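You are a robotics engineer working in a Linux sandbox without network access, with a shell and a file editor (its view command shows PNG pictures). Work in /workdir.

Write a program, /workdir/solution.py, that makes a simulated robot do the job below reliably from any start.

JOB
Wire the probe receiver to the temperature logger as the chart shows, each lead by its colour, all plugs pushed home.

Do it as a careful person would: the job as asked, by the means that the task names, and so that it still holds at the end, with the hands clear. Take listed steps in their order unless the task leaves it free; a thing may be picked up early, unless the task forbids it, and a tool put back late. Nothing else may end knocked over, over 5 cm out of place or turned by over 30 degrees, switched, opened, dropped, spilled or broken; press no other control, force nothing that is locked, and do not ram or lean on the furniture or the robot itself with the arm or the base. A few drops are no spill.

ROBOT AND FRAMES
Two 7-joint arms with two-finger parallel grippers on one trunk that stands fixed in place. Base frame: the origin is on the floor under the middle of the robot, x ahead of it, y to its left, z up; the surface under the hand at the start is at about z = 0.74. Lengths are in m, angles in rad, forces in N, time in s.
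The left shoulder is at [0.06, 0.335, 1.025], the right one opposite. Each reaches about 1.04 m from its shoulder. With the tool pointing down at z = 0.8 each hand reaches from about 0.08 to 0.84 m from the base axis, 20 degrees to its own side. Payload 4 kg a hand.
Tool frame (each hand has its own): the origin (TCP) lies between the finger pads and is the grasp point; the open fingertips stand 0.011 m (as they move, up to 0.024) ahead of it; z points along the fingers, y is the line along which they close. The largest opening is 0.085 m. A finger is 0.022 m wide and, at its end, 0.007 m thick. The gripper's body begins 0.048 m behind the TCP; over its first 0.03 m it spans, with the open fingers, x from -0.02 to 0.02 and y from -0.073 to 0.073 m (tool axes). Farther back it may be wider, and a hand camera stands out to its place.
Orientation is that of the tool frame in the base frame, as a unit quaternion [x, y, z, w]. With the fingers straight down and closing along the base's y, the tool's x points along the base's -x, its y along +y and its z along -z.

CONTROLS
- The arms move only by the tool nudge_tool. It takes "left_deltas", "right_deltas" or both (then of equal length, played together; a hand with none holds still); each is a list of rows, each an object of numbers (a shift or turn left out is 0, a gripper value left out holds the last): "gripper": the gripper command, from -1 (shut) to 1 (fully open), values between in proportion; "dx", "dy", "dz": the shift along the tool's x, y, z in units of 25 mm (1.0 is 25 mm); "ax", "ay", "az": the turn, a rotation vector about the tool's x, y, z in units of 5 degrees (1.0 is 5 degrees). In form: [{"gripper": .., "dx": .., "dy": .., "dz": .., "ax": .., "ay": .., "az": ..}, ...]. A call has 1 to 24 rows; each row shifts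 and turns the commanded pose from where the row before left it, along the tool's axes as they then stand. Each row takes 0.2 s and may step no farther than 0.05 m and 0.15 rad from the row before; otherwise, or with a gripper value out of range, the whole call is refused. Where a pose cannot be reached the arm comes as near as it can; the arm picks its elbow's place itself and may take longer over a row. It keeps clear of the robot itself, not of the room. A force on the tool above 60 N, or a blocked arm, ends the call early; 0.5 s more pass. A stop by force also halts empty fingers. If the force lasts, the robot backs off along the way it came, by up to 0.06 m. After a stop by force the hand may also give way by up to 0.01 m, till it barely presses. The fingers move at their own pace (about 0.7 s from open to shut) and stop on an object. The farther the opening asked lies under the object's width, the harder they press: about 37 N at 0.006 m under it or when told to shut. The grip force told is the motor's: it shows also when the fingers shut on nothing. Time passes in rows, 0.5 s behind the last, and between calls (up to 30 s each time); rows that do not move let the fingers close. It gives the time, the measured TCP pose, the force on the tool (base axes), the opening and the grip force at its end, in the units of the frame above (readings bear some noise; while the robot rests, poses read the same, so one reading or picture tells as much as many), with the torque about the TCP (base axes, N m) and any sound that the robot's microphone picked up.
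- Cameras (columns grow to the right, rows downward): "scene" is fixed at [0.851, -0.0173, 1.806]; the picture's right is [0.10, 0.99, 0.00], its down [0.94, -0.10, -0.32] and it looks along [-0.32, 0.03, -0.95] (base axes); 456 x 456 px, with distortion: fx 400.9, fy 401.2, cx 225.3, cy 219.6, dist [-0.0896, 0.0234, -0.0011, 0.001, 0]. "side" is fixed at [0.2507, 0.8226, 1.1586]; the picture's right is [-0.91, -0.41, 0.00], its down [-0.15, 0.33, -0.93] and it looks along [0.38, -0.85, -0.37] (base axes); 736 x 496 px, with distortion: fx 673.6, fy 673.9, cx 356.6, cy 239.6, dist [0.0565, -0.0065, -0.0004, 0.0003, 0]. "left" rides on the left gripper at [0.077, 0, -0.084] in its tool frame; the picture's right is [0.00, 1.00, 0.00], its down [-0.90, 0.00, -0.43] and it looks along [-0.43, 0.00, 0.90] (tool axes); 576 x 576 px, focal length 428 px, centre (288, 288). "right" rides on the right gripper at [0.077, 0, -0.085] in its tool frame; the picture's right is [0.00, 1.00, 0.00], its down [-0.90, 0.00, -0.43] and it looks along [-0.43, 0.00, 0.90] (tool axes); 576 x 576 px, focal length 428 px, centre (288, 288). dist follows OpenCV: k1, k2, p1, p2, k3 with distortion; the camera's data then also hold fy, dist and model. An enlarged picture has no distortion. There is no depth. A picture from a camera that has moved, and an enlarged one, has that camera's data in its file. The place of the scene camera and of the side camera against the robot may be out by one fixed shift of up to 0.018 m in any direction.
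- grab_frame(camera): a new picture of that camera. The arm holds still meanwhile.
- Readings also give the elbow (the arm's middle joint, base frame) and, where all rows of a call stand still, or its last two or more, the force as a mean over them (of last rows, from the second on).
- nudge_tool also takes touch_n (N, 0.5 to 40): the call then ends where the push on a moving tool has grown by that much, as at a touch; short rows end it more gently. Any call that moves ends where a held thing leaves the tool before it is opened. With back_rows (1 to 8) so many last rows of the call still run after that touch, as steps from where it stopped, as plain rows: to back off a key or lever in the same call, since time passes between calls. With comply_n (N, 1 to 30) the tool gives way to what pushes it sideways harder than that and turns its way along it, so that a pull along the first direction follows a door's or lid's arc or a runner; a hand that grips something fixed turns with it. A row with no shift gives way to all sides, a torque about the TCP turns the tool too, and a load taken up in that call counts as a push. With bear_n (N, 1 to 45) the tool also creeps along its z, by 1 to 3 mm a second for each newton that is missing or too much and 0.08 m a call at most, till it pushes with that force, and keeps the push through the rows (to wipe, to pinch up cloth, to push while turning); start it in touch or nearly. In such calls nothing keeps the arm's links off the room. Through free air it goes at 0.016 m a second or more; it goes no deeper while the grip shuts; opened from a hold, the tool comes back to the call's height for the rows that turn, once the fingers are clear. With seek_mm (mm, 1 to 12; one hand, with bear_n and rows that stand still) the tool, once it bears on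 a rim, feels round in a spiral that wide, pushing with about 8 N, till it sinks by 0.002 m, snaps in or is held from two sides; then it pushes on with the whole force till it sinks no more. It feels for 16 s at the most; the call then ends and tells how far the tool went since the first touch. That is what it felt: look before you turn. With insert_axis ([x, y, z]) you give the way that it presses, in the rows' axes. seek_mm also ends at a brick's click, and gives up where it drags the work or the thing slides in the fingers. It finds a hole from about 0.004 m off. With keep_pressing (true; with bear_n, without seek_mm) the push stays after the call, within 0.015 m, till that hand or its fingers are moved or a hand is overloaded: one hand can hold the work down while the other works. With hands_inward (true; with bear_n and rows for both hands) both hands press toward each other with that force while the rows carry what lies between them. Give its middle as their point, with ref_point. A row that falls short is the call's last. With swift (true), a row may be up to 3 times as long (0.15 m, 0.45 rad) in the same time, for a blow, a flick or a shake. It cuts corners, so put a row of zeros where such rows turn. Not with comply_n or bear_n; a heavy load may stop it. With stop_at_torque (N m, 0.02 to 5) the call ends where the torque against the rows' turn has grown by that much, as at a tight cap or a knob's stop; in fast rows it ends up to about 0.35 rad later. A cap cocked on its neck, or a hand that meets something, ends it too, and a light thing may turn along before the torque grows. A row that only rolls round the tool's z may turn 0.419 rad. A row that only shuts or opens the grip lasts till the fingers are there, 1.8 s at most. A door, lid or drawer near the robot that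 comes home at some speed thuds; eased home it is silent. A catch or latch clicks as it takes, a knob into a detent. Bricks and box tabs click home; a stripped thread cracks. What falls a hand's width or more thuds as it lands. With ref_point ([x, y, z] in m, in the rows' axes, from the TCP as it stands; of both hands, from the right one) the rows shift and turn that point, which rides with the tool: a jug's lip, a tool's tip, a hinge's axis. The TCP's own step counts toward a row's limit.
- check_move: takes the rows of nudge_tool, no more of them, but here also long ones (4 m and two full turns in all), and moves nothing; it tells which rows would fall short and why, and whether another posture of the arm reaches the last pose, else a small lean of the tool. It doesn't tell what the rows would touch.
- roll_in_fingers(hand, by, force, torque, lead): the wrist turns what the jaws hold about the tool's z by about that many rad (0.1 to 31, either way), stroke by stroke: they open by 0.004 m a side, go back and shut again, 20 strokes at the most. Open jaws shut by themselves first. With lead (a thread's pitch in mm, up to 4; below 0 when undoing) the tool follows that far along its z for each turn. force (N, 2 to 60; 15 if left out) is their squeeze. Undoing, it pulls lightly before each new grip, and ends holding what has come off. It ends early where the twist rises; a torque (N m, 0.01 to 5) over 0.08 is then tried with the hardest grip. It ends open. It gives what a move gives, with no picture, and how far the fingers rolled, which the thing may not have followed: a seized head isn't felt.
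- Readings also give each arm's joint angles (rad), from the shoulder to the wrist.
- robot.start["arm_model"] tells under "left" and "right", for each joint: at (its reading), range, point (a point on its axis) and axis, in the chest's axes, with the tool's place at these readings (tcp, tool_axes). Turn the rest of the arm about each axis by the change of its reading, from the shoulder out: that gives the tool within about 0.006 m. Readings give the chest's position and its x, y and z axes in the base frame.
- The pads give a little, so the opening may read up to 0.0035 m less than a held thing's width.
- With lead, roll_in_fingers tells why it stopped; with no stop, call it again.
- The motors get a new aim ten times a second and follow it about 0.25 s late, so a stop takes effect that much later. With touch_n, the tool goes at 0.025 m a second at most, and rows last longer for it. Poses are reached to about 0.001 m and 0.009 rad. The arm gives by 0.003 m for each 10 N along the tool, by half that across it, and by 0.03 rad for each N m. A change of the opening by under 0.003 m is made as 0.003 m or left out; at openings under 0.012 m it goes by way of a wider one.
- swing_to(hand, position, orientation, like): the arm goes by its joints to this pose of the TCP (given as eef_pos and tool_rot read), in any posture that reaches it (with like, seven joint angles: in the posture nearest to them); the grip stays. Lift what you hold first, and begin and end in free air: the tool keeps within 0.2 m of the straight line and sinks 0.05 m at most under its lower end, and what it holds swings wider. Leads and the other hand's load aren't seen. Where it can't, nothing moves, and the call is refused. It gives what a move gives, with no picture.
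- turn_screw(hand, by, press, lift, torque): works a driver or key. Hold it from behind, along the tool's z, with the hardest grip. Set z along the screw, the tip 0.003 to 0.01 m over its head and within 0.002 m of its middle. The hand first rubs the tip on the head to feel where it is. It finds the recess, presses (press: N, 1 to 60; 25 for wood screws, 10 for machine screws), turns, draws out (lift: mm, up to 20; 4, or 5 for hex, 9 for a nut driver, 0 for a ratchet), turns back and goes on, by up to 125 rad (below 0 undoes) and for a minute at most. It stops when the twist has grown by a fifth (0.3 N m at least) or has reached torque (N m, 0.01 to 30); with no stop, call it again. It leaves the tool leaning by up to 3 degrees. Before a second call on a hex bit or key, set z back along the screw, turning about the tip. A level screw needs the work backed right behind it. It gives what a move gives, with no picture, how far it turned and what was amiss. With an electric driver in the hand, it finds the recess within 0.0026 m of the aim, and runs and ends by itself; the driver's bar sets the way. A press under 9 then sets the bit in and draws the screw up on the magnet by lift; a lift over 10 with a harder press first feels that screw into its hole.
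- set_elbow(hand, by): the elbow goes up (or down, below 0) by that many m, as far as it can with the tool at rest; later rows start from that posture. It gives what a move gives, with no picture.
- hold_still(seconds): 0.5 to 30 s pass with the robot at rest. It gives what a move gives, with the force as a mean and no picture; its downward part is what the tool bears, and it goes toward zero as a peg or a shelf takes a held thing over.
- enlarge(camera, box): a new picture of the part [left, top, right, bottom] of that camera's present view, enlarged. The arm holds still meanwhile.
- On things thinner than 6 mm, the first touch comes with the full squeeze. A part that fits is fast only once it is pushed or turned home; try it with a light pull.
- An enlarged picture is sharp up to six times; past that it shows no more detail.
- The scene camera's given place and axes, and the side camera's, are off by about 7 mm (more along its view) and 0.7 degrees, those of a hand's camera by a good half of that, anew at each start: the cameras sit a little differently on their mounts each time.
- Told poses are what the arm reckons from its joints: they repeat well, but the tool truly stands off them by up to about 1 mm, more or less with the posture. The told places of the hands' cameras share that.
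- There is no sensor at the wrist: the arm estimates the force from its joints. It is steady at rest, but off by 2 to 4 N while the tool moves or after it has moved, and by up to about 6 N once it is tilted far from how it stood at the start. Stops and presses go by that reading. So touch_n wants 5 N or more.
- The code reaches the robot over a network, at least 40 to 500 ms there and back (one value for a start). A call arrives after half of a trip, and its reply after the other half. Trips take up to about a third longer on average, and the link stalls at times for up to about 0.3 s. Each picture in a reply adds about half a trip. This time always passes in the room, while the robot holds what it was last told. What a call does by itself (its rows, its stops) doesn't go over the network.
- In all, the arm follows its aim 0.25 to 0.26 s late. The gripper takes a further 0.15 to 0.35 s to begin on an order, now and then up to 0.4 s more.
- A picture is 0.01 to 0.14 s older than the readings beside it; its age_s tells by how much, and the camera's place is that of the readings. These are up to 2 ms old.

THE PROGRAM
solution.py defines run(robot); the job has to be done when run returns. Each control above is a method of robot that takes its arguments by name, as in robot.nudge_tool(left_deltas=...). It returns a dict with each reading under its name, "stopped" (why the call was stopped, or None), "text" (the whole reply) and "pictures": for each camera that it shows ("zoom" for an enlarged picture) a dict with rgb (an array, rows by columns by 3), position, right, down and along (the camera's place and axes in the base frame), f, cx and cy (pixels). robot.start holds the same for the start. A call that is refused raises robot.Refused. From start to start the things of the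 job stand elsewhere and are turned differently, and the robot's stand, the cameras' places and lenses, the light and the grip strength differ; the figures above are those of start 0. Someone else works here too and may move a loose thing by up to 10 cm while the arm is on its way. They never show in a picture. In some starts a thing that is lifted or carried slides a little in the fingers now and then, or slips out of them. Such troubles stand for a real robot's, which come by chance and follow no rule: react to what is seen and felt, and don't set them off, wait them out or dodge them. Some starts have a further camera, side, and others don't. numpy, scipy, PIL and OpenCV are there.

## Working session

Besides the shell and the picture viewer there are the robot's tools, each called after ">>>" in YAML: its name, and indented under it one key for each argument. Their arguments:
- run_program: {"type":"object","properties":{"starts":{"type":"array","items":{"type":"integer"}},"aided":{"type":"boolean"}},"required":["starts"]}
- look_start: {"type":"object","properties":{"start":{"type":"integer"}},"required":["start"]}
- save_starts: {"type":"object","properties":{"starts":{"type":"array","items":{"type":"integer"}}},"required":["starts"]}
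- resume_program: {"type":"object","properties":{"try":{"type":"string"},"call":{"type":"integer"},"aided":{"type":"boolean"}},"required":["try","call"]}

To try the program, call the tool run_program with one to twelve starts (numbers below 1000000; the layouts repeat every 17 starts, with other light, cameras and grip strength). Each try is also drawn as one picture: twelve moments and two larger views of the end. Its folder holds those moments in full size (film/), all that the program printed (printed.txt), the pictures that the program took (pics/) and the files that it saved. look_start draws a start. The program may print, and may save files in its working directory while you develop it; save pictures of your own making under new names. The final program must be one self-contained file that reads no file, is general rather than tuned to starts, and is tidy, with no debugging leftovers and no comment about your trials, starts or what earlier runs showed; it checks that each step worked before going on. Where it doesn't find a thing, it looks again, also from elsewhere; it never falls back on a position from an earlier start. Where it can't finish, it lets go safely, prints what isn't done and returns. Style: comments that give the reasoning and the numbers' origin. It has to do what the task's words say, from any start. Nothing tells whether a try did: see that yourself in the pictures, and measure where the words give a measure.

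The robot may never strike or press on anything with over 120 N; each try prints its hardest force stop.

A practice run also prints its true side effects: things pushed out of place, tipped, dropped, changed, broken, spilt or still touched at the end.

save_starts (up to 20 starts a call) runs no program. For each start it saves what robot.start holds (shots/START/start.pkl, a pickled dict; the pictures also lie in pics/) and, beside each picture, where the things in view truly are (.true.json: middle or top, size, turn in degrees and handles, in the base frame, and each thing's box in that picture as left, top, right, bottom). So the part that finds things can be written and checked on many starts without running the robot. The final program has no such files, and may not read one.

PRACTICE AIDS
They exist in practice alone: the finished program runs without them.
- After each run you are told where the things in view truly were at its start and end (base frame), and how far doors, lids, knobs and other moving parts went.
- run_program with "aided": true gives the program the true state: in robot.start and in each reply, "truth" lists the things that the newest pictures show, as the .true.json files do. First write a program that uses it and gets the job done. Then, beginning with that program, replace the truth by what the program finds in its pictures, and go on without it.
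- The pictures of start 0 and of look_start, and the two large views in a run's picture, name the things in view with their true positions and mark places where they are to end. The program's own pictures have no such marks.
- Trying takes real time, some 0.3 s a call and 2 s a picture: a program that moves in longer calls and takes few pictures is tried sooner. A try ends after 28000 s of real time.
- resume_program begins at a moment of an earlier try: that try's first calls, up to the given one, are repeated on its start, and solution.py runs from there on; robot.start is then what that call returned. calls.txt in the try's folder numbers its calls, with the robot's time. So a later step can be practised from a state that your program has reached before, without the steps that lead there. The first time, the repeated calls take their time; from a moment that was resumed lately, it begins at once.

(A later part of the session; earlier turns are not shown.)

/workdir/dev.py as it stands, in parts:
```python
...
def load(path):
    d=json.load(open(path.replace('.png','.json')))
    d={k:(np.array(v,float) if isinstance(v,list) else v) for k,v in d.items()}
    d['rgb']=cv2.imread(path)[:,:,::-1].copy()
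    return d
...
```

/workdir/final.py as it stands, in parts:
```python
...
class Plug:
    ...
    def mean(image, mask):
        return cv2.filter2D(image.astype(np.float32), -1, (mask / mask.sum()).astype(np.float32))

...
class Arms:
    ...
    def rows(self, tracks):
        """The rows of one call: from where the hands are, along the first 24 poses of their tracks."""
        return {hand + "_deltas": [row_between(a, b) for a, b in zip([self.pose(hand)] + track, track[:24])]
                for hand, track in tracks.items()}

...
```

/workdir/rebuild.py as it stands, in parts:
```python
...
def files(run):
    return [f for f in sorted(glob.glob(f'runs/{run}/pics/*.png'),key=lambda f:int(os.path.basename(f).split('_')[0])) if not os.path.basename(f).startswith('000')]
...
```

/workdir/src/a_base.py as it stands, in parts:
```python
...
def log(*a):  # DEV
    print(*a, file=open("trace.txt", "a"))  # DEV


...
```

```bash
cd /workdir && sed -n 400,780p src/n_job.py
```

```text
        within = (front for front in fronts if np.linalg.norm(reach("right", shifted(ends["right"], front))) > 0.26)
        front = next(within, fronts[-1])
        gate = shifted(ends["right"], front)
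        # The left plug keeps above the loops and within 0.2 m of the right one, which leaves the cord its bends.
        span, over = self.socket("left") - self.socket("right"), 0.11 * UP
        escort = shifted(ends["left"], front - span + 0.11 * logger.ahead + 0.06 * logger.left + over)
        sides = [length * heading(self.socket_heading("left")) for length in np.linspace(0.07, 0, 8)]
        side = next((side for side in sides if np.linalg.norm(span + side + over) < 0.2), sides[-1])
        return ({"left": [escort], "right": [shifted(gate, 0.1 * UP)]},
                {"left": [escort, shifted(ends["left"], side + over)], "right": [gate, ends["right"]]},
                {"left": [shifted(ends["left"], side), ends["left"]], "right": [ends["right"]] * 2})

    def sight_socket(self, hand):
        """Corrects a row by the ring that the hand is bound for; tells whether the ring is there."""
        rows, box, socket = self.bench.rows, BOX[hand], self.socket(hand)
        rings = find_rings(self.arms.look(hand, socket, 0.05), socket[:2] - 0.03, socket[:2] + 0.03, socket[2])
        log("RING", hand, [(r.box, ((r.place - socket) * 1000).round(1)) for r in rings])  # DEV
        for ring in rings:
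            if ring.box == box and np.linalg.norm(ring.place - socket) < 0.007:
                rows[box] = Row(*rows[box].centre + ring.place - socket, rows[box].yaw)
                return True
        return False

    def skim_in(self, wary):
        """Brings the plugs over their sockets; if `wary`, it gives up where a socket is not seen in its place.

        They come in low and level and push loops aside: fingers that come from above get inside a loop, and
        drag the box along as they leave.
        """
        for stage, hand in enumerate(("right", "left")):
            self.go(self.lanes()[stage], slack=0.004, step=0.018)
            self.fault("lane%d" % stage)  # DEV
            if not self.sight_socket(hand) and wary:
                return False
        self.go(self.lanes()[2], step=0.018)
        self.robot.grab_frame(camera="scene")  # DEV
        self.fault("lane2")  # DEV
        for hand in HANDS:
            self.sight_socket(hand)
        return True

    def rise(self):
        """Takes both pins straight up to 0.14 m over the boxes, slowly at first as they may be in their holes."""
        paths = {hand: [shifted(self.arms.pose(hand), up * UP) for up in (0.02, 0.14 - self.pin(hand)[2])]
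                 for hand in HANDS}
        self.go(paths, slack=0.02, step=(0.006, 0.025))

    def press(self, hand, force, aside=(0, 0, 0), rows=5, **options):
        """Shifts `aside`, then bears straight down with that force, which stays on; notes if the plug snaps in."""
        pose = self.arms.pose(hand)
        self.arms.nudge({hand: [row_between(pose, shifted(pose, aside))] + [{}] * (rows - 1)}, bear_n=force,
                        insert_axis=[float(v) for v in pose[1].T @ -UP], **options)
        if "snap" in self.arms.reading["text"]:
            self.snapped.add(hand)

    def enter(self, hand):
        """Sets the pin into its hole as far as a light push takes it; after a miss it feels for the hole."""
        for options in ({}, {"seek_mm": 5}, {"seek_mm": 5}):
            self.go({hand: [self.socket_pose(hand, 0.008), self.socket_pose(hand, 0.002)]}, step=(0.008, 0.003))
            # 9 N is clear of the force reading's error and too little to turn the plug in the fingers.
            self.press(hand, 9, rows=8, **options)
            self.note("ENTER", hand)  # DEV
            # On the ring the pin seems to sink by 2 mm at most, as the pads give; at 0.019 m the fingers meet the box.
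            if self.pin(hand)[2] < -0.022:
                raise Trouble("the box is not where it was seen")
            if self.pin(hand)[2] < -0.003:
                self.offsets[hand].append(np.clip(self.pin(hand), -0.003, 0.003) * [1, 1, 0])
                return
            self.press(hand, 1)
            self.go({hand: [shifted(self.arms.pose(hand), 0.015 * UP)]}, step=0.005)
            self.measure_held(hand)
            if not fit_for_socket(self.held[hand]):
                break
        raise Trouble("a pin did not find its hole")

    def set_in(self):
        """Sets both pins into their holes before either is pushed home: that cannot be undone on a loose box."""
        self.snapped.clear()
        self.carry_to_front()
        self.fault("front")  # DEV
        if self.fault("rows"):  # DEV
            box = ("logger", "receiver")[len(self.done) % 2]  # DEV
            self.bench.rows[box] = Row(*self.bench.rows[box].centre + [-0.02, 0.055, 0], self.bench.rows[box].yaw + 8)  # DEV
        if not self.skim_in(wary=True):
            self.rise()
            self.look_at_boxes()
            self.skim_in(wary=False)
        for hand in HANDS:
            self.measure_held(hand)
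        if not all(map(fit_for_socket, self.held.values())):
            raise Trouble("a plug has slid in the fingers")
        for hand in HANDS:
            self.enter(hand)

    def push_home(self, hand):
        """Raises the push in steps up to the 45 N that a plug may take, until it is home or slides in the fingers."""
        arms, given = self.arms, np.zeros(3)
        for force in (13, 18, 23, 28, 33, 39, 45):
            # The snap comes 3 mm short of the bottom, so one more step follows it, and a firm one.
            last = hand in self.snapped and force > 20
            # A leaning hand is thrust sideways by its own push; giving way keeps the box from sliding.
            aside = 0.0005 * arms.force(hand) * [1, 1, 0]
            self.press(hand, force, aside)
            self.note("PUSH %d" % force, hand)  # DEV
            # A stop sets the aim back to where the hand is, so nothing is left to take back.
            given = np.zeros(3) if arms.reading["stopped"] else given + aside
            # The pin is 0.014 m long; what seems to go beyond that is sliding.
            if last or self.pin(hand)[2] < -0.017:
                break
        # The arm has given by 0.15 mm a newton at least. A light push stays, so that the plug is never pulled.
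        arms.move({hand: [shifted(arms.pose(hand), 0.00015 * max(arms.force(hand)[2] - 4, 0) * UP - given)]})
        self.press(hand, 4)
        self.note("RELAX", hand)  # DEV

    def note(self, what, hand):  # DEV
        r = self.arms.reading  # DEV
        log(what, hand, r["clock"], "tip", (self.pin(hand) * 1000).round(1), "F", r[hand + "_wrist_force"], "grip", r[hand + "_grip_force"], "SNAP" if "snap" in r["text"] else "", r["stopped"] or "")  # DEV

    def release(self, hand):
        """Lets go of a standing plug; opened by 0.026 m, the fingers still pass between the neighbouring ones."""
        self.held.pop(hand, None)
        self.arms.grip([hand], 0.026)
        self.go({hand: [backed(self.arms.pose(hand), 0.04)]}, slack=0.02, step=0.012)

    def confirm_home(self, hand):
        """Looks at a released plug; while it stands proud, it is gripped afresh and pushed again."""
        arms, socket = self.arms, self.socket(hand)
        # The gap is seen to about 1 mm; a plug that has been pushed again gets the benefit of the doubt.
        for again, allowed in enumerate((0.0013, 0.002, HOME_GAP)):
            plug, gap = fit_seated(arms.look(hand, socket + BODY[2] * UP), socket, BOX[hand], self.colour)
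            log("SEATED", hand, "gap %.1f score %.2f" % (gap * 1000, plug.score), ((plug.centre - socket) * 1000).round(1), hand in self.snapped)  # DEV
            if plug.score < SEEN:
                # Where cords hide the plug, its snap has to tell; before that it stands 3 mm proud.
                # A grip by feel may push the box about, so it is tried only once.
                gap = 0 if again or hand in self.snapped else 0.003
                plug = Plug.along(socket + (BODY[2] + gap) * UP, -UP, heading(0))
            if gap < allowed:
                return
            if gap > HOME_GAP:
                # Any snap that was heard was the other plug's.
                self.snapped.discard(hand)
            self.go({hand: [hold_pose(plug, heading(yaw_of(arms.pose(hand)[1])))]}, step=0.008)
            arms.grip([hand], 0)
            if arms.width(hand) > EMPTY:
                self.held[hand] = plug.into(arms.pose(hand))
                self.push_home(hand)
            self.release(hand)

    def seat(self, hand):
        self.push_home(hand)
        self.release(hand)
        self.attempt(self.confirm_home, hand)

    def leave(self, hand, **options):
        """Takes an empty hand out the way it came; tells whether it got away, and if not returns to where it was."""
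        # The new loop leans on the left hand, which therefore first steps aside.
        begin, aside = self.arms.pose(hand), (hand == "left") * 0.03 * self.bench.rows["receiver"].ahead
        clear, out = shifted(backed(begin, 0.015), aside + 0.01 * UP), heading(yaw_of(begin[1]))
        self.arms.move({hand: [clear, shifted(clear, 0.06 * out + 0.02 * UP)]}, step=0.012, **options)
        held_back = self.arms.reading["stopped"]
        log("LEAVE", hand, self.colour, self.arms.reading["clock"], self.arms.pose(hand)[0] - begin[0], self.arms.force(hand), held_back)  # DEV
        if held_back: self.robot.grab_frame(camera="scene")  # DEV
        self.go({hand: [begin if held_back else shifted(clear, 0.07 * out + 0.1 * UP)]}, slack=0.03, step=0.02)
        return not held_back

    def lift_loop(self):
        """Lifts the new loop off the left hand's knuckle by its logger end; tells whether that hand then got away."""
        hovering, front = self.socket_pose("right", 0.03), 0.05 * heading(self.socket_heading("right"))
        # That high, the cord passes over the knuckle; the plugs are then under 0.2 m apart, so it is not taut.
        lifted = shifted(hovering, front + 0.06 * UP - 0.02 * self.bench.rows["logger"].left)
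        self.go({"right": [hovering, lifted]}, slack=0.04, step=(0.006, 0.012))
        self.robot.grab_frame(camera="scene")  # DEV
        free = self.leave("left", touch_n=10)
        self.go({"right": [shifted(hovering, front), hovering]}, slack=0.004, step=0.012)
        self.sight_socket("right")
        self.measure_held("right")
        self.enter("right")
        return free

    def seat_plugs(self):
        """Pushes both plugs home, the left one first, and takes the hands away.

        The loop may have fallen behind a knuckle of the left hand. So that hand leaves while the other plug can
        still be lifted, and stops at a pull of 6 N: clear of the force reading's error, too little to drag a box.
        """
        self.bench.wired.append(self.colour)
        self.seat("left")
        free = self.leave("left", touch_n=6) or self.lift_loop()
        self.seat("right")
        self.leave("right")
        if not free:
            raise Caught(f"the {self.colour} lead is caught on the left hand")
        # Each hand is back on its own side before it turns, or the wrists would meet.
        self.go({"left": [(np.array([0.6, 0.25, 1.02]), tool_axes(70, 10))],
                 "right": [(np.array([0.48, -0.22, 1.02]), tool_axes(120, 10))]}, slack=0.05)
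        self.robot.grab_frame(camera="scene")  # DEV

    # ---- when something goes wrong

    def attempt(self, step, *arguments):
        """Tells whether a step worked."""
        try:
            step(*arguments)
            return True
        except (Trouble, self.robot.Refused) as trouble:  # DEV
            log("TROUBLE", self.arms.reading["clock"], step.__name__, trouble)  # DEV
            self.troubles = getattr(self, "troubles", 0) + 1  # DEV
            if self.troubles > 30:  # DEV
                raise SystemExit("too many troubles")  # DEV
            return False  # DEV
        except (Trouble, self.robot.Refused):
            return False

    def withdraw(self, hand):
        """Opens an empty hand and takes it to its own side: round a hanging lead if there is one, else upward."""
        arms = self.arms
        arms.grip([hand], 0.035)
        pose, (side, gate) = backed(arms.pose(hand), 0.04), self.way_in(hand)
        under_other = arms.pose(OTHER[hand])[0][2] > pose[0][2] + 0.1
        if self.held and under_other and np.linalg.norm((pose[0] - self.station)[:2]) < 0.15:
            path = [pose, shifted(pose, 0.04 * heading(yaw_of(pose[1]))), gate, side]
        else:
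            up = shifted(pose, max(LOOPS_Z + 0.04 - pose[0][2], 0) * UP)
            path = [pose, shifted(up, [0, 0.05 * SIDE[hand], 0]), (np.r_[side[0][:2], up[0][2]], side[1])]
        self.go({hand: path}, slack=np.inf, step=0.025)

    def regroup(self, at_boxes=False):
        """Notes what is still held, takes empty hands out of the way and a held lead clear of the boxes."""
        arms = self.arms
        for hand in HANDS:  # DEV
            arms.look(hand)  # DEV
        self.robot.grab_frame(camera="scene")  # DEV
        if self.held:
            arms.grip(self.held, 0)
            self.held = {hand: plug for hand, plug in self.held.items() if arms.width(hand) > EMPTY}
        for hand in HANDS:
            if hand not in self.held and arms.miss(hand, rest_pose(hand)) > 0.02:
                self.withdraw(hand)
                self.park([hand])
        if at_boxes and len(self.held) == 2:
            self.rise()
            self.carry_to_front()
        elif at_boxes and self.held:
            # Straight up by the lead's length, which draws its loose end out from between the loops.
            (hand,) = self.held
            position, axes = arms.pose(hand)
            self.go({hand: [within_reach(hand, (np.r_[position[:2], LOOPS_Z + 0.3], axes))]}, slack=0.1, step=0.015)
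            self.robot.grab_frame(camera="scene")  # DEV

    def let_go(self):
        """Leaves the lead on the table and the hands empty."""
        if len(self.held) == 2:
            self.attempt(self.put_down, "left")
            self.attempt(self.regroup)
        if len(self.held) == 1:
            self.attempt(self.lay_down, *self.held)
        self.held = {}
        self.attempt(self.regroup)

    # ---- the whole

    def next_step(self, failures):
        """(step, argument...) for the lead as it is now held; after three failures, a step back for a fresh hold."""
        stuck = failures >= 3
        if not self.held:
            return (self.pick,)
        if len(self.held) == 1:
            (holder,) = self.held
            return (self.lay_down, holder) if stuck else (self.take_hanging, OTHER[holder])
        poor = [hand for hand in self.held if stuck or not fit_for_socket(self.held[hand])]
        return (self.put_down, poor[0]) if poor else (self.set_in,)

    def wire(self, colour):
        """Three steps do it when all goes well; 20 leave room for several fresh beginnings."""
        self.colour, self.tried, self.takers = colour, [], []
        failures = 0
        for _ in range(20):
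            self.save()  # DEV
            step = self.next_step(failures)
            log("STEP", self.arms.reading["clock"], step[0].__name__, step[1:])  # DEV
            at_boxes, hands = step == (self.set_in,), len(self.held)
            if self.attempt(*step):
                failures = 0
                if at_boxes:
                    if not self.attempt(self.seat_plugs):
                        self.held = {}
                        self.attempt(self.regroup)
                    return
                continue
            if not self.attempt(self.regroup, at_boxes):
                self.attempt(self.regroup, at_boxes)
            # After a slip, the step that follows is a new one and has not failed yet.
            failures = failures + 1 if len(self.held) == hands else 0
            if failures > 4:
                break
        self.let_go()

    def wire_all(self):
        """From right to left along the receiver, so that the left hand always leans over empty sockets."""
        bench, failures = self.bench, 0
        # A lead that would not go gets a second turn, when no other lies in its way any more. After three
        # failures running something is amiss that further handling would only make worse.
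        for colour in 2 * sorted(bench.wiring, key=lambda colour: -bench.wiring[colour]["receiver"]):
            if colour not in bench.wired and failures < 3:
                log("=====", colour, self.arms.reading["clock"])  # DEV
                self.wire(colour)
                self.done.append(colour)  # DEV
                failures = 0 if colour in bench.wired else failures + 1

    def inspect(self, missing):
        """Strikes each (colour, box) that is seen home off the list; a plug that loops hide shows in another view."""
        # Seen at a slant, a box that has crept by 3 mm would make its plugs seem to stand as much proud.
        self.park(HANDS)
        self.look_at_boxes(least=0)
        self.park(["left"])
        middle = self.bench.middle
        self.turn_back(middle)
        for y, yaw in ((-0.06, 180), (0.06, 180), (0, 150), (0, 200)):
            self.go({"right": [within_reach("right", eye_pose(middle + [0, y, 0], yaw, 20, 0.32))]}, slack=0.1)
            view = self.arms.look("right")
            for colour, box in list(missing):
                plug, gap = fit_seated(view, self.bench.socket(colour, box), box, colour)
                log("FINAL", colour, box, "gap %.1f score %.2f" % (1000 * gap, plug.score))  # DEV
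                if plug.score > CLEARLY_SEEN and gap < HOME_GAP:
                    missing.remove((colour, box))
            if not missing:
                break
        self.turn_back(middle)

    def run(self):
        shifts = np.array([[0, 0, 0], [-1, 1, 0], [1, -1, 0], [-1, -1, 0], [1.5, 1.5, 0]]) * 0.04
        if self.restore(): shifts = []  # DEV
        for shift in shifts:
            if self.attempt(self.survey, shift):
                break
            self.attempt(self.park, HANDS)
        if self.bench is None:
            print("Not done: no lead is wired, as the sockets or the chart could not be made out.")
            return
        try:
            self.wire_all()
        except Caught as caught:
            print(f"Not done: {caught}, and only these are plugged in: {', '.join(self.bench.wired)}.")
            return
        missing = [(colour, box) for colour in self.bench.wiring for box in BOX.values()]
        self.save()  # DEV
        self.attempt(self.inspect, missing)
        self.attempt(self.park, HANDS)
        for colour, box in missing:
            print(f"Not done: the {colour} plug is not seen home in the {box}.")
        if not missing:
            print("All leads are wired as the chart shows.")

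    def save(self):  # DEV
        import pickle  # DEV
        b = self.bench  # DEV
        state = dict(rows={k: (*r.centre, r.yaw) for k, r in b.rows.items()}, wiring=b.wiring, prints=b.prints, station=self.station, done=self.done,  # DEV
                     held={h: (p.centre, p.axes, p.score) for h, p in self.held.items()}, cameras={h: (c.gain, c.mount) for h, c in self.arms.cameras.items()})  # DEV
        pickle.dump(state, open("state_%.1f.pkl" % self.arms.reading["clock"], "wb"))  # DEV
        log("STATE", "%.1f" % self.arms.reading["clock"], list(self.held))  # DEV

    def restore(self):  # DEV
        import pickle  # DEV
        if self.robot.start["clock"] == 0:  # DEV
            return False  # DEV
        state = pickle.loads(RESUME)  # DEV
        self.bench = Bench({b: Row(*v) for b, v in state["rows"].items()}, state["prints"], state["wiring"])  # DEV
        self.station, self.done, self.bench.wired = state["station"], state["done"], list(state["done"])  # DEV
        self.held = {h: Plug(*v) for h, v in state["held"].items()}  # DEV
        for h, (gain, mount) in state["cameras"].items():  # DEV
            self.arms.cameras[h].gain, self.arms.cameras[h].mount = gain, mount  # DEV
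        return True  # DEV


def run(robot):
    if robot.start["clock"] > 0:  # DEV
        robot.start["pictures"] = {h: {"rgb": np.ones((576, 576, 3))} for h in HANDS}  # DEV
    Job(robot).run()
```

```bash
cd /workdir && cat src/d_plugs.py src/l_k_bench.py; cat t37.py rebuild.py
```

```text
# ---------------------------------------------------------------- colours

# Hue of each lead and the tolerance round it, in degrees; the warm ones lie close together.
HUES = {"red": (2, 10), "orange": (20, 9), "yellow": (44, 10),
        "green": (130, 25), "blue": (221, 18), "purple": (271, 20)}


def likeness(rgb, colour):
    """0 to 1 for each pixel: how much it looks like that lead's plastic."""
    rgb = np.asarray(rgb, np.float32)
    hue, saturation, value = cv2.cvtColor(rgb.reshape(-1, 1, 3), cv2.COLOR_RGB2HSV).reshape(-1, 3).T
    # Greys stay under a saturation of 0.18 and plastic is over 0.35; in dark pixels it is mostly grain.
    vivid = np.clip((saturation * value / (value + 12) - 0.18) / 0.17, 0, 1)
    if colour == "white":
        like = (1 - vivid) * np.clip((value - 35) / 25, 0, 1)
    else:
        like = vivid * np.clip(3 - 2.5 * abs(wrap(hue - HUES[colour][0])) / HUES[colour][1], 0, 1)
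    return like.reshape(rgb.shape[:-1])


# ---------------------------------------------------------------- plugs

# A plug's measured build, along its axis from the body's middle: half sizes of the body, the radius of its edges,
# and (place, radius) of the ends of the black boot and of the pin.
BODY = np.array([0.007, 0.007, 0.014])
ROUNDING = 0.003
BOOT = np.array([[-0.014, 0.0045], [-0.022, 0.003]])
PIN = np.array([[0.014, 0.00175], [0.028, 0.00175]])

FAINT = 0.08  # a relative step in colour that is just clear of the pictures' grain
# Shares of the outline that lie on edges: a plug is there if half of it does, and beyond doubt at two thirds.
SEEN, CLEARLY_SEEN = 0.5, 0.65
HOME_GAP = 0.0025  # a plug with less than this under its body is past its snap
# The bands (mm) in which an outline seeks its edges, one after the other.
COARSE, FINE = (3, 2.2, 1.6, 1.2, 0.9, 0.7, 0.5, 0.4), (1.6, 1.2, 0.9, 0.7, 0.5, 0.4, 0.3, 0.25, 0.2)
# The weights of the outline's parts: the shiny pin is faint, the pads hide the sides, a socket hides the pin.
FREE = dict(side=1, end=1, boot=1, pin=0.4, tip=2)
GRIPPED = dict(FREE, side=0, tip=4)
SEATED = dict(FREE, pin=0, tip=0)


class Plug:
    """The middle of a plug's body and its axes; the third axis points along the pin."""

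    def __init__(self, centre, axes, score=0.0):
        self.centre, self.axes, self.score = np.asarray(centre, float), axes, score

    @classmethod
    def along(cls, centre, axis, face):
        axis = unit(axis)
        face = unit(face - axis * (face @ axis))
        return cls(centre, np.column_stack([face, np.cross(axis, face), axis]))

    @property
    def axis(self):
        return self.axes[:, 2]

    @property
    def tip(self):
        return self.centre + PIN[1, 0] * self.axis

    def into(self, pose):
        """The plug in the frame of a tool that stands at that pose; `out_of` is the way back."""
        return Plug(pose[1].T @ (self.centre - pose[0]), pose[1].T @ self.axes, self.score)

    def out_of(self, pose):
        return Plug(pose[0] + pose[1] @ self.centre, pose[1] @ self.axes, self.score)


def plug_skeleton():
    """Points on the lines that the plug's outline keeps a radius from: place, line, side, radius, part."""
    e, inner, rows = np.eye(3), BODY - ROUNDING, []
    for k in range(3):
        for i in (-1, 1):
            for j in (-1, 1):
                side = i * e[k - 1] + j * e[k - 2]
                part, count = ("side", 7) if k == 2 else ("end", 4)
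                for t in np.linspace(-0.9, 0.9, count):
                    rows.append(((side + t * e[k]) * inner, e[k], side, ROUNDING, part))
    for part, ends, shares in (("boot", BOOT, (0.25, 0.45, 0.65, 0.85)), ("pin", PIN, (0.15, 0.35, 0.55, 0.75))):
        for t in shares:
            place, radius = ends[0] + t * (ends[1] - ends[0])
            rows += [(place * e[2], sign * e[2], 0 * e[2], radius, part) for sign in (-1, 1)]
    return [np.array(column) for column in zip(*rows)]


SKELETON = plug_skeleton()


def outline(eye):
    """The visible outline for a camera at `eye` in the plug's frame: points, outward normals and parts."""
    place, line, side, radius, part = SKELETON
    normal = np.cross(line, place - eye)
    normal /= np.linalg.norm(normal, axis=1, keepdims=True)
    normal *= np.where((normal * side).sum(1) < 0, -1, 1)[:, None]
    keep = (normal * side).min(1) > -1e-9
    point, normal, part = (place + radius[:, None] * normal)[keep], normal[keep], part[keep]
    # The body's round corners, the pin's tip, and the boot's foot where it shows against the body.
    toward, across = unit([eye[0], eye[1], 0]), unit([-eye[1], eye[0], 0])
    lengthwise = np.cross(unit(eye), across)
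    angles = np.radians([30, 60, 120, 150, 210, 240, 300, 330])[:, None]
    fan = np.cos(angles) * across + np.sin(angles) * lengthwise
    extras = [(np.sign(n) * (BODY - ROUNDING) + ROUNDING * n, n, "end") for n in fan]
    extras += [((PIN[1, 0] - 0.0002) * UP + 0.0005 * lengthwise, lengthwise, "tip")]
    if eye[2] < -BODY[2]:
        for s in (-0.4, 0, 0.4):
            extras.append((BOOT[0, 0] * UP + BOOT[0, 1] * unit(toward + s * across), lengthwise, "boot"))
    point, normal, part = (np.concatenate([old, new]) for old, new in zip((point, normal, part), zip(*extras)))
    # The body hides what lies behind it, and the pin or boot that points at the camera hides some of its edge.
    spans = np.sort([(s * (BODY - 1e-4) - point) / (eye - point + 1e-12) for s in (-1, 1)], 0)
    hidden = (spans[0].max(1) < spans[1].min(1)) & (spans[1].min(1) > 0)
    girth = np.where(point[:, 2] > 0, PIN[0, 1], BOOT[0, 1]) + 0.0003
    covered = (abs(point @ across) < girth) & (point[:, 2] * np.sign(eye[2]) > 0) & (abs(eye[2]) > BODY[2])
    # An end's edge that is seen nearly along its length tells nothing.
    telling = (part != "end") | (abs(normal[:, 2]) > 0.25)
    keep = np.where(np.isin(part, ("side", "end")), ~covered, ~hidden) & telling
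    return point[keep], normal[keep], part[keep]


def edge_profiles(view, plug, colour, reach):
    """How strong an edge of the right kind lies at each offset across each point of the outline.

    Gives the points, normals and parts, the offsets, the strengths, and what a pixel covers at the plug.
    """
    point, normal, part = outline(plug.axes.T @ (view.position - plug.centre))
    point, normal = point @ plug.axes.T, normal @ plug.axes.T
    pixel = np.linalg.norm(plug.centre - view.position) / view.K[0, 0]
    step = max(pixel / 2, reach / 14)
    # The colours on the two sides are taken 0.7 mm off, clear of the sheen on the round edges.
    count, off = int(np.ceil(reach / step)), max(4, int(0.0007 / step))
    offsets = step * np.arange(-count - off, count + off + 1)
    along = np.cross(normal, unit(plug.centre - view.position))
    lines = plug.centre + point[:, None] + offsets[:, None] * normal[:, None]
    # Three lines side by side, as far apart as the outline's points allow, average the grain out.
    along *= np.where(part == "side", 0.0009, 0.0003)[:, None]
    pixels = view.project(lines + np.array([-1, 0, 1])[:, None, None, None] * along[:, None])
    image, grain = view.smoothed(step / pixel)
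    rgb = sample(image, pixels).mean(0)
    like = likeness(rgb, colour)

    def at(values, shift):
        return values[:, off + shift:off + shift + 2 * count + 1]

    inner, outer = at(rgb, -off).max(-1), at(rgb, off).max(-1)
    jump = np.square(at(rgb, 2) - at(rgb, -2)).sum(-1)
    edge = np.sqrt(np.maximum(jump - (1.3 * grain) ** 2, 0)) / (np.maximum(inner, outer) + 25)
    # The body's edge has the lead's colour inside and not outside; the boot's has black inside.
    fits = at(like, -off) * (1 if colour == "white" else 1 - 0.9 * at(like, off))
    black = np.clip(2.6 - 3 * inner / (outer + 1), 0, 1)
    edge *= np.select([np.isin(part, ("side", "end"))[:, None], part[:, None] == "boot"], [fits, black], 1.0)
    inside = ((pixels[1, :, count + off] > 2) & (pixels[1, :, count + off] < view.size - 3)).all(1)
    return point, normal, part, offsets[off:-off], edge * inside[:, None], pixel


def fit_plug(views, guess, colour, shifts, turns, reaches=COARSE, parts=FREE):
    """Pulls the plug's outline onto the edges in the views, in ever narrower bands (mm).

    Each row of `shifts` and `turns` is a direction divided by how far the guess may be off along or about it.
    Each view may see the plug 0.4 mm aside, as an arm stands a little off its readings. The score is the
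    share of the outline that ends on an edge.
    """
    centre, axes, slack = guess.centre, guess.axes, np.zeros((len(views), 3))
    prior = block_diag(shifts.T @ shifts, turns.T @ turns, np.eye(slack.size) / (0.0004 if views[1:] else 1e-6) ** 2)
    for reach in np.array(reaches) / 1000:
        matrix = prior.copy()
        vector = prior @ np.r_[guess.centre - centre, rotvec(guess.axes @ axes.T), -slack.ravel()]
        for k, view in enumerate(views):
            shown = Plug(centre + slack[k], axes)
            point, normal, part, offsets, edge, pixel = edge_profiles(view, shown, colour, 2 * reach)
            # Each point is drawn to its strongest near edge; faint and far edges count for little.
            width = max(reach, pixel)
            pull = edge ** 3 * np.exp(-0.5 * (offsets / width) ** 2) + 1e-12
            offset = pull @ offsets / pull.sum(1)
            strength = pull.max(1) ** (1 / 3)
            weight = strength ** 2 / (strength ** 2 + FAINT ** 2) / (1 + (2 * offset / width) ** 2)
            weight *= np.array([parts[name] for name in part]) / max(0.4 * width, 0.5 * pixel) ** 2
            own_slack = [normal * (j == k) for j in range(len(views))]
            slope = np.column_stack([normal, np.cross(point, normal), *own_slack])
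            matrix += slope.T @ (weight[:, None] * slope)
            vector += slope.T @ (weight * offset)
        change = np.linalg.solve(matrix, vector)
        centre, axes, slack = centre + change[:3], turn(change[3:6]) @ axes, slack + change[6:].reshape(-1, 3)
    shares = []
    for view, aside in zip(views, slack):
        *_, part, _, edge, _ = edge_profiles(view, Plug(centre + aside, axes), colour, 0.0002)
        share = edge.max(1) ** 2 / (edge.max(1) ** 2 + FAINT ** 2)
        shares.append(np.average(share, weights=[parts[name] for name in part]))
    return Plug(centre, axes, float(np.mean(shares)))


def plug_spots(flat, seen, colour, step, angles, boot_at):
    """Likely plugs in a picture to scale, the best first: (pixel, direction of the pin in the picture).

    A plug is a smooth patch of its colour between two long edges, with the black boot at one end. The edges
    matter most for the white one, which in the shade is as grey as the table.
    """
    like, value = likeness(flat, colour) * seen, flat.max(-1)
    near = np.ones((3, 3), np.uint8)
    brightness = 4 * (cv2.dilate(value, near) + 25)[..., None]
    dx, dy = cv2.Sobel(flat, -1, 1, 0) / brightness, cv2.Sobel(flat, -1, 0, 1) / brightness
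    half = int(0.026 / step)
    rows, columns = step * np.mgrid[-half:half + 1, -half:half + 1]

    def mean(image, mask):
        return cv2.filter2D(image.astype(np.float32), -1, (mask / mask.sum()).astype(np.float32))

    scores, directions = [], np.column_stack([np.cos(np.radians(angles)), np.sin(np.radians(angles))])
    for c, s in directions:
        along, across = c * columns + s * rows, c * rows - s * columns
        body, boot = abs(along) < 0.6 * boot_at, (abs(along + boot_at) < 0.003) & (abs(across) < 0.0025)
        edge = np.square(np.float32(c) * dy - np.float32(s) * dx).sum(-1)
        edge = edge / (edge + max(FAINT ** 2, 9 * np.median(edge[seen])))
        # Seen askew, the body is a little wider than its 0.014 m.
        sides = [mean(cv2.dilate(edge, near), body & (abs(across - offset) < 0.001)) for offset in (-0.0078, 0.0078)]
        core = body & (abs(across) < 0.0045)
        dark = np.clip(1.6 - 2 * mean(value, boot) / (mean(value, core) + 1), 0, 1)
        flanks = mean(like, body & (abs(abs(across) - 0.0125) < 0.002)) * (colour != "white")
        shape = (0.5 * sum(sides) + np.minimum(*sides) + 1.5 * dark - flanks) / 3.5
        scores.append(mean(like * (1 - 0.5 * edge), core) * shape)
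    # A quarter of the full score passes, since the fit of the outline has the last word.
    best = np.argmax(scores, 0)
    return [(peak, directions[best[peak[1], peak[0]]])
            for peak in peaks(np.max(scores, 0).astype(np.float32), 0.25, 2 * int(0.008 / step) + 1)[:10]]


def fit_lying(view, guess, colour, spread=(0,)):
    """A plug that lies on a face, or that its cord props up: at 22 degrees the pin touches the table.

    The fit starts from the guess shifted by each of `spread`, along and across the plug.
    """
    level, fits = unit(guess.axis * [1, 1, 0]), []
    across, shifts = np.cross(UP, level), np.diag(1 / np.array([0.005, 0.005, 0.001]))
    for tilt, ahead, aside in product(np.radians([0, 11, 22]), spread, spread):
        z = TABLE_Z + BODY[0] * np.cos(tilt) + BODY[2] * np.sin(tilt)
        centre = view.at_height(view.project(guess.centre + ahead * level + aside * across), z)
        start = Plug.along(centre, level * np.cos(tilt) - UP * np.sin(tilt), UP)
        fits.append(fit_plug([view], start, colour, shifts, np.array([UP / 0.2, start.axis / 0.08, across / 0.05])))
    # Most plugs lie flat, so a propped one has to fit better by a margin.
    return max(fits, key=lambda plug: plug.score + 0.1 * plug.axis[2])


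def lying_plugs(view, colour, low, high):
    """The plugs of that colour that lie in a rectangle of the table."""
    # What is seen of a lying plug is about 0.01 m high, and its boot 0.019 m from its middle.
    plan, plugs = Plan(low, high, TABLE_Z + 0.010, 0.0015), []
    flat, seen = plan.draw(view, view.smoothed(0.7)[0])
    for pixel, (c, s) in plug_spots(flat, seen, colour, plan.step, np.arange(0, 360, 15), 0.019):
        guess = Plug.along(plan.place(pixel) - 0.003 * UP, c * plan.across + s * plan.down, UP)
        plugs.append(fit_lying(view, guess, colour))
    return sorted(plugs, key=lambda plug: -plug.score)


def find_hanging(view, colour, expected):
    """The likeliest plug that hangs pin down within 0.06 m of the expected place, by this one view, or None."""
    ray = unit(expected - view.position)
    across, step = unit(np.cross(ray, UP)), 0.001
    down = np.cross(ray, across)
    corner = expected - 0.085 * (across + down)
    image, _ = view.smoothed(0.6 * step * view.K[0, 0] / np.linalg.norm(expected - view.position))
    flat, seen = view.flatten(corner, step * across, step * down, (171, 171), image)
    seen[:25] = seen[-25:] = seen[:, :25] = seen[:, -25:] = False
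    # A dark box behind the plug passes for its boot and draws the spot aside, so upright guesses beside it are
    # tried too. One view hardly tells depth or roll, so each guess is tried at several of both.
    guesses = []
    for pixel, (c, s) in plug_spots(flat, seen, colour, step, np.arange(50, 131, 10), 0.0165)[:3]:
        spot = corner + step * (pixel[0] * across + pixel[1] * down)
        guesses.append((spot, c * abs(down[2]) * across - s * UP))
        guesses += [(spot + aside * across, -UP) for aside in (-0.004, 0, 0.004)]
    plugs = [Plug.along(view.position + scale * (spot - view.position), axis, heading(azimuth(ray) + roll))
             for spot, axis in guesses for scale in (0.9, 1.0, 1.1) for roll in (0, 45)]
    plugs = [fit_plug([view], plug, colour, np.eye(3) / 0.015, np.eye(3) / 0.25) for plug in plugs]
    plugs = [plug for plug in plugs if np.linalg.norm(plug.centre - expected) < 0.06]
    return max(plugs, key=lambda plug: plug.score, default=None)


def fit_hanging(views, guess, colour):
    """The best fit to all the views, from guesses spread along the first view's ray and round the plug's axis."""
    def best(guesses, reaches):
        fits = [fit_plug(views, each, colour, np.eye(3) / 0.02, np.eye(3) / 0.3, reaches) for each in guesses]
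        return max(fits, key=lambda plug: plug.score)

    ray = unit(guess.centre - views[0].position)
    rough = best([Plug.along(guess.centre + depth * ray, unit(guess.axis - UP), heading(roll))
                  for depth in (-0.016, -0.008, 0, 0.008, 0.016) for roll in (0, 30, 60)], (4,) + COARSE[:5])
    return best([Plug(rough.centre, rough.axes @ turn(np.radians(roll) * UP)) for roll in (0, 22, 45, 68)], FINE)


def fit_held(view, pose, guess, colour):
    """A plug between the pads, in the tool's frame: it can only have slid or turned in the pads' plane."""
    shifts = (pose[1] / [0.006, 0.0007, 0.006]).T
    turns = (pose[1] / [0.03, 0.2, 0.03]).T
    fits = []
    for slide in (-0.005, 0, 0.005):
        for tilt in (-0.2, 0, 0.2):
            start = Plug(guess.centre + slide * guess.axis, turn([0, tilt, 0]) @ guess.axes).out_of(pose)
            fits.append(fit_plug([view], start, colour, shifts, turns, (3, 2.2) + FINE, GRIPPED).into(pose))
    # Print behind the plug can mimic its edges, so a fit that has turned far has to be clearly the better one.
    return max(fits, key=lambda plug: plug.score - 0.25 * np.linalg.norm(plug.axis - guess.axis))


def fit_seated(view, socket, box, colour):
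    """A plug that stands in that socket, and the gap under its body; only that and its roll are open."""
    shifts = np.diag(1 / np.array([0.0007, 0.0007, 0.005]))
    turns = np.diag(1 / np.array([0.02, 0.02, 0.4]))
    # Seen at a slant, an error in the socket's place passes for a gap. So its ring in this very picture goes first.
    ring = ring_front(view, socket, box)
    for place in [socket] if ring is None else [ring, socket]:
        guesses = [Plug.along(place + (BODY[2] + gap) * UP, -UP, heading(roll))
                   for gap in (0, 0.004, 0.008, 0.012) for roll in (0, 30, 60)]
        fits = [fit_plug([view], guess, colour, shifts, turns, (2.2,) + FINE, SEATED) for guess in guesses]
        plug = max(fits, key=lambda plug: plug.score)
        if plug.score > CLEARLY_SEEN:
            break
    return plug, plug.centre[2] - BODY[2] - socket[2]


# ---------------------------------------------------------------- the bench

SHIFT = 0.005  # a box seen from afar may seem to have moved by less than this when it has not


class Bench:
    """The rows of sockets, the print on the boxes, what the chart asks for, and the leads wired so far."""

    def __init__(self, rows, prints, wiring):
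        self.rows, self.prints, self.wiring = rows, prints, wiring
        self.wired = []

    @property
    def middle(self):
        return sum(row.centre for row in self.rows.values()) / 2

    def socket(self, colour, box):
        return self.rows[box].sockets[self.wiring[colour][box]]

    def clearance(self, place):
        return min(row.clearance(place, box) for box, row in self.rows.items())

    def locate(self, views, box):
        """(row, match, how far its sockets have moved at most)."""
        row, match = track_box(views, self.rows[box], box, self.prints[box])
        log("TRACK", box, "match %.2f moved %.1f" % (match, 1000 * np.linalg.norm(row.sockets - self.rows[box].sockets, axis=1).max()))  # DEV
        return row, match, np.linalg.norm(row.sockets - self.rows[box].sockets, axis=1).max()

    def unmoved(self, views):
        """Even a faint match tells that much, for a chance one would not fall on the very place."""
        return all(self.locate(views, box)[2] < SHIFT for box in self.rows)

    def follow(self, view, least):
        """Takes over moves from that `least` on, as a view from above shows them; a chance match stays near 0.2."""
        for box in self.rows:
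            row, match, moved = self.locate([view], box)
            if moved >= least and match > 0.33:
                self.rows[box] = row

    def free_station(self):
        """Table before the boxes where a lead may hang: near the robot's middle, so that both arms reach it."""
        def cramped(place):
            # A hand beside the hanging plug needs 0.05 m, and the lead swings by a further 0.04 m.
            room = self.clearance(place)
            return 20 * max(0.05 - room, 0) + 1.5 * max(0.09 - room, 0) + abs(place[1] - 0.02) - 0.1 * place[0]

        # Nearer than 0.41 m, the wrist of a leaning hand meets the robot's trunk.
        places = [np.array([x, y, TABLE_Z]) for x in np.arange(0.41, 0.5, 0.01) for y in np.arange(-0.26, 0.31, 0.02)]
        return min(places, key=cramped)

    def room(self, pose):
        """The least gap between the hand and the boxes, the plugs that may stand in them, and the chart."""
        gaps = []
        for point in pose[0] + HULL @ pose[1].T:
            height = point[2] - TABLE_Z
            for box, row in self.rows.items():
                gaps.append(max(row.clearance(point, box), height - BOX_HEIGHT))
                gaps.append(max(row.nearest(point)[1] - 0.012, height - BOX_HEIGHT - 0.044))
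            # The chart is 0.42 m wide, stands 0.125 m behind the receiver's sockets and leans back by 30 degrees.
            x, y, _ = point - self.rows["receiver"].centre
            gaps.append(max(abs(y) - 0.22, 0.87 * (0.125 - x) + 0.5 * height))
        return min(gaps)

    def way_out(self, plug):
        """The level shift across a lead that frees its cord where it may lie caught under the edge of a box.

        Pulled along that edge or upward, the cord would drag the box with it.
        """
        # The cord runs 0.26 m back from the plug and wanders up to 0.05 m aside.
        if min(self.clearance(plug.centre - back * plug.axis) for back in np.arange(0, 0.27, 0.02)) > 0.05:
            return np.zeros(3)
        # A step toward the cord makes it an arc round the catch, so that the cord is not drawn taut.
        across = unit(np.cross(UP, plug.axis))
        return 0.065 * np.sign(across @ (plug.centre - self.middle)) * across + 0.02 * np.cross(UP, across)

    def berth(self, pose):
        """The level shift, never toward the chart, that takes a pose clear of the wired leads' loops."""
        sockets = [self.socket(colour, box) for colour in self.wired for box in self.rows]
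        gaps = [(point - socket) * [1, 1, 0] for point in pose[0] + HULL @ pose[1].T for socket in sockets]
        x, y, _ = gap = min(gaps, key=np.linalg.norm, default=np.ones(3))
        # A cord of 0.26 m between sockets 0.095 m apart can flop 0.11 m aside.
        return unit([min(x, 0), y, 0]) * np.clip(0.11 - np.linalg.norm(gap), 0, 0.08)
from rebuild import *
from multiprocessing import Pool
import sys
g=boot();exec(open('cand3.py').read(),g)
ORDER=['green','yellow','white','blue','purple','orange','red']
def view(f,gain):
    cam=g['Camera'](dict(rgb=np.ones((576,576,3))));cam.gain=gain;return g['View'](load(f),cam)
def tile(flat,t1,t2):
    im=cv2.resize(np.ascontiguousarray((255*(flat.clip(0,255)/255)**0.8)[:,:,::-1]).astype(np.uint8),None,fx=2.4,fy=2.4,interpolation=cv2.INTER_CUBIC)
    cv2.putText(im,t1,(2,12),0,0.4,(0,255,255),1,cv2.LINE_AA);cv2.putText(im,t2,(2,188),0,0.4,(0,255,255),1,cv2.LINE_AA);return im
def out(ims,name,n=10):
    while len(ims)%n: ims.append(ims[0]*0)
    cv2.imwrite(name,np.vstack([np.hstack(ims[i:i+n]) for i in range(0,len(ims),n)]))
def first(o):
    v=view(o['over'],o['gain']);r=[]
    for c in ORDER:
        for p in g['lying_plugs'](v,c,*(((0.3,0.12),(1.05,0.55)) if o['hand']=='left' else((0.3,-0.55),(1.05,-0.12))))[:2]:
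            if p.score>0.72: r.append((o['over'],o['gain'],c,p.centre,p.axes))
    return r
if __name__=='__main__':
    O=pickle.load(open('over.pkl','rb'))
    if not os.path.exists('allplugs.pkl'):
        F=[o for o in O if o['colour'] in('green','yellow') and o['run'][:3] in('041','043','044','047')]
        with Pool(2) as P: pickle.dump(sum(P.map(first,F,2),[]),open('allplugs.pkl','wb'))
    ims=[]
    for kind in('over','file'):
        n=0
        for o in O:
            p=g['Plug'](*o['p']) if kind=='over' else g['Plug'](o['centre'],o['axes'])
            b,c,a,flat,_=g['lying_across'](view(o[kind],o['gain']),p,o['colour'],ORDER[ORDER.index(o['colour'])+1:],True)
            if not b: n+=1;ims.append(tile(flat,o['run'].replace('_start',':')+' '+o[kind].split('/')[-1][:5],'%s %s %d'%(o['colour'],c,a)))
        print(kind,n,'of',len(O))
    while len(ims)%10: ims.append(ims[0]*0)
    A=pickle.load(open('allplugs.pkl','rb'));near=[]
    for f,gain,c,centre,axes in A:
        b,k,a,flat,_=g['lying_across'](view(f,gain),g['Plug'](centre,axes),c,[x for x in ORDER if x!=c],True)
        t=tile(flat,f.split('/')[1].replace('_start',':'),'%s %s %d'%(c,k,a))
        if not b: ims.append(t)
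        elif a>100: near.append((c,k,t))
    print(len(A),len(ims),len(near));out(ims[:90],'v/a.png');out([t for c,k,t in near if ORDER.index(k)<ORDER.index(c)][:60],'v/b.png')
# rebuilds the survey of a run from its saved pictures
import glob,os,pickle,numpy as np
from dev import *
G={}
def boot():
    exec(srcs(*'abdelmn').replace('file=open("trace.txt", "a")','file=open("/dev/null","w")'),G)
    return G
def files(run):
    return [f for f in sorted(glob.glob(f'runs/{run}/pics/*.png'),key=lambda f:int(os.path.basename(f).split('_')[0])) if not os.path.basename(f).startswith('000')]
def survey(run):
    g=G;C={h:g['Camera'](load(f'runs/{run}/pics/000_{h}.png')) for h in('left','right')}
    fs=[f for f in files(run) if not f.endswith(('scene.png','side.png'))][:9]
    V=[g['View'](load(f),C[f[:-4].split('_')[-1]]) for f in fs]
    z=0.781;rings=[r for v in V for r in g['find_rings'](v,(0.42,-0.35),(0.85,0.35),z)]
    rows={b:g['whole_row']([r for r in rings if r.box==b and r.view is V[0]]) for b in('receiver','logger')}
    rows=g['adjust'](rings,rows,list(C.values()))
    for v in V: v.correct()
    tops=[V[i] for i in(0,1,3,4)]
    lines=[l for v in V[6:8] for l in g['chart_lines'](v,rows['receiver'])]
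    wiring=g['read_chart'](lines,{b:[g['socket_labels'](v,rows[b],b) for v in tops] for b in rows})
    prints={b:np.median([g['top_print'](v,rows[b],b) for v in tops],0) for b in rows}
    return g['Bench'](rows,prints,wiring),C
```

```bash
cd /workdir && cat dev.py && cat > t39.py <<'E'
from rebuild import *
import json
runs=sorted(os.path.basename(r) for r in glob.glob('runs/04[1-7]*'))
ims=[];rows=[]
for r in runs:
    if not os.path.exists(f'runs/{r}/pics/000_left.png'): continue
    fs=[f for f in files(r) if not f.endswith(('scene.png','side.png'))]
    if len(fs)<12: continue
    out=[]
    for h,f in zip(('left','right'),fs[9:11]):
        if not f.endswith(h+'.png'): break
        s=load(f'runs/{r}/pics/000_{h}.png')['rgb'];p=load(f)['rgb']
        old=np.median(s[:300].reshape(-1,3),0)
        new=np.median(p[100:380,140:436].reshape(-1,3),0)
        new2=np.median(p[:380].reshape(-1,3),0)
        rows.append((r,h,f,old,new,new2))
pickle.dump(rows,open('gains.pkl','wb'))
a=np.array([x[4]/x[3] for x in rows]);b=np.array([x[5]/x[3] for x in rows])
for name,m in(('centre',a),('upper',b)):
    print(name,len(m),'brightness pct',np.percentile(m.mean(1),[0,5,25,50,75,95,100]).round(2),'R/B pct',np.percentile(m[:,0]/m[:,2],[0,1,5,25,50,75,95,99,100]).round(3))
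idx=np.argsort(-abs(np.log(a[:,0]/a[:,2]))-abs(np.log(a.mean(1)/np.median(a))))[:12]
for i in idx: print(rows[i][0],rows[i][1],rows[i][3],rows[i][4],rows[i][5])
T=[]
for i in idx:
    r,h,f=rows[i][:3]
    for ff in(f'runs/{r}/pics/000_{h}.png',f):
        im=cv2.resize(cv2.imread(ff),(240,240),interpolation=cv2.INTER_AREA);cv2.putText(im,r[4:]+' '+h,(2,12),0,0.4,(0,255,255),1);T.append(im)
cv2.imwrite('v/a.png',np.vstack([np.hstack(T[i:i+6]) for i in range(0,24,6)]))
E
python t39.py
```

```text
import json,cv2,numpy as np,pickle,glob
def load(path):
    d=json.load(open(path.replace('.png','.json')))
    d={k:(np.array(v,float) if isinstance(v,list) else v) for k,v in d.items()}
    d['rgb']=cv2.imread(path)[:,:,::-1].copy()
    return d
def ray(p,u,v):
    d=p['right']*(u-p['cx'])/p['f']+p['down']*(v-p['cy'])/p['f']+p['along']
    return d/np.linalg.norm(d)
def tri(obs):
    A=np.zeros((3,3));b=np.zeros(3)
    for p,u,v in obs:
        d=ray(p,u,v);M=np.eye(3)-np.outer(d,d);A+=M;b+=M@p['position']
    return np.linalg.solve(A,b)
def onz(p,u,v,z):
    d=ray(p,u,v);return p['position']+d*(z-p['position'][2])/d[2]
def sheet(files,out='v/a.png',n=3,size=600):
    ims=[]
    for f in files:
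        im=cv2.imread(f) if isinstance(f,str) else f
        h,w=im.shape[:2];s=size/max(h,w)
        im=cv2.resize(im,None,fx=s,fy=s,interpolation=cv2.INTER_AREA if s<1 else cv2.INTER_CUBIC)
        c=np.zeros((size,size,3),np.uint8);c[:im.shape[0],:im.shape[1]]=im[:size,:size]
        if isinstance(f,str): cv2.putText(c,f.split('/')[-1][:-4],(5,18),0,0.55,(0,255,255),1,cv2.LINE_AA)
        ims.append(c)
    while len(ims)%n: ims.append(ims[0]*0)
    cv2.imwrite(out,np.vstack([np.hstack(ims[i:i+n]) for i in range(0,len(ims),n)]))
def srcs(*names):
    import os
    return ''.join(open('src/'+f).read() for f in sorted(os.listdir('src')) if f[0] in names)
def overlay(view,plug,outline,half=0.04,size=400):
    c=view.project(plug.centre);r=half*view.K[0,0]/np.linalg.norm(plug.centre-view.position);s=size/2/r
    M=np.array([[s,0,size/2-s*c[0]],[0,s,size/2-s*c[1]]])
    im=cv2.warpAffine(np.ascontiguousarray(view.rgb[:,:,::-1]),M,(size,size),flags=cv2.INTER_CUBIC).clip(0,255)
    im=(255*(im/255)**0.7).astype(np.uint8)
    P,N,part=outline(plug.axes.T@(view.position-plug.centre))
    for p,k in zip(view.project(plug.centre+P@plug.axes.T),part):
        q=M@np.r_[p,1];cv2.circle(im,tuple((q*16).astype(int)),20,dict(side=(0,255,0),end=(255,255,0),tip=(0,0,255),boot=(0,255,255),pin=(255,0,255))[k],-1,cv2.LINE_AA,4)
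    cv2.putText(im,'%.2f'%plug.score,(4,16),0,0.5,(0,255,255),1,cv2.LINE_AA)
    return im
def cams(run,Camera):
    import re
    t=open(f'runs/{run}/trace.txt').read();m=eval(re.search(r'MOUNT (.*)',t).group(1));C={}
    for h,x in zip(('left','right'),m):
        C[h]=Camera(load(f'runs/{run}/pics/000_{h}.png'));C[h].mount=np.array(x)
    return C
def pics(run,t0,t1,filt=None):
    import os
    calls=[l.split() for l in open(f'runs/{run}/calls.txt')]
    times=[float(c[1]) for c in calls if c[3] in('grab_frame','enlarge')]
    fs=[f for f in sorted(glob.glob(f'runs/{run}/pics/*.png'),key=lambda f:int(os.path.basename(f).split('_')[0])) if not os.path.basename(f).startswith('000')]
    fs=fs[len(fs)-len(times):]
    return [f for f,t in zip(fs,times) if t0<=t<=t1 and (not filt or any(k in f for k in filt))]
centre 96 brightness pct [0.77 0.85 0.9  0.98 1.05 1.2  1.26] R/B pct [0.706 0.97  0.985 0.995 1.002 1.009 1.017 1.022 1.025]
upper 96 brightness pct [0.7  0.75 0.82 0.89 0.98 1.11 1.17] R/B pct [0.74  0.958 0.978 0.993 1.004 1.023 1.052 1.065 1.069]
047_start652919 left [142. 122. 102.] [112. 110. 114.] [103.  98. 100.]
041_start18 left [105. 111. 118.] [132. 139. 147.] [123. 128. 135.]
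041_start21 right [81. 84. 86.] [102. 105. 108.] [93. 96. 99.]
047_start587912 right [71. 67. 68.] [88. 83. 84.] [81. 77. 78.]
043_start90210 left [126. 132. 137.] [ 98. 102. 106.] [89. 92. 95.]
041_start18 right [ 89.  93. 100.] [108. 113. 122.] [104. 109. 118.]
044_start590866 left [124. 112. 106.] [149. 135. 128.] [138. 124. 117.]
047_start590866 left [124. 112. 106.] [149. 135. 128.] [138. 124. 117.]
044_start824663 right [74. 78. 83.] [87. 91. 96.] [78. 83. 88.]
047_start409000 left [113. 113. 117.] [92. 91. 95.] [85. 81. 84.]
041_start26 right [73. 73. 76.] [85. 86. 89.] [76. 77. 79.]
043_start218 left [140. 140. 142.] [115. 115. 116.] [104. 101. 101.]
```

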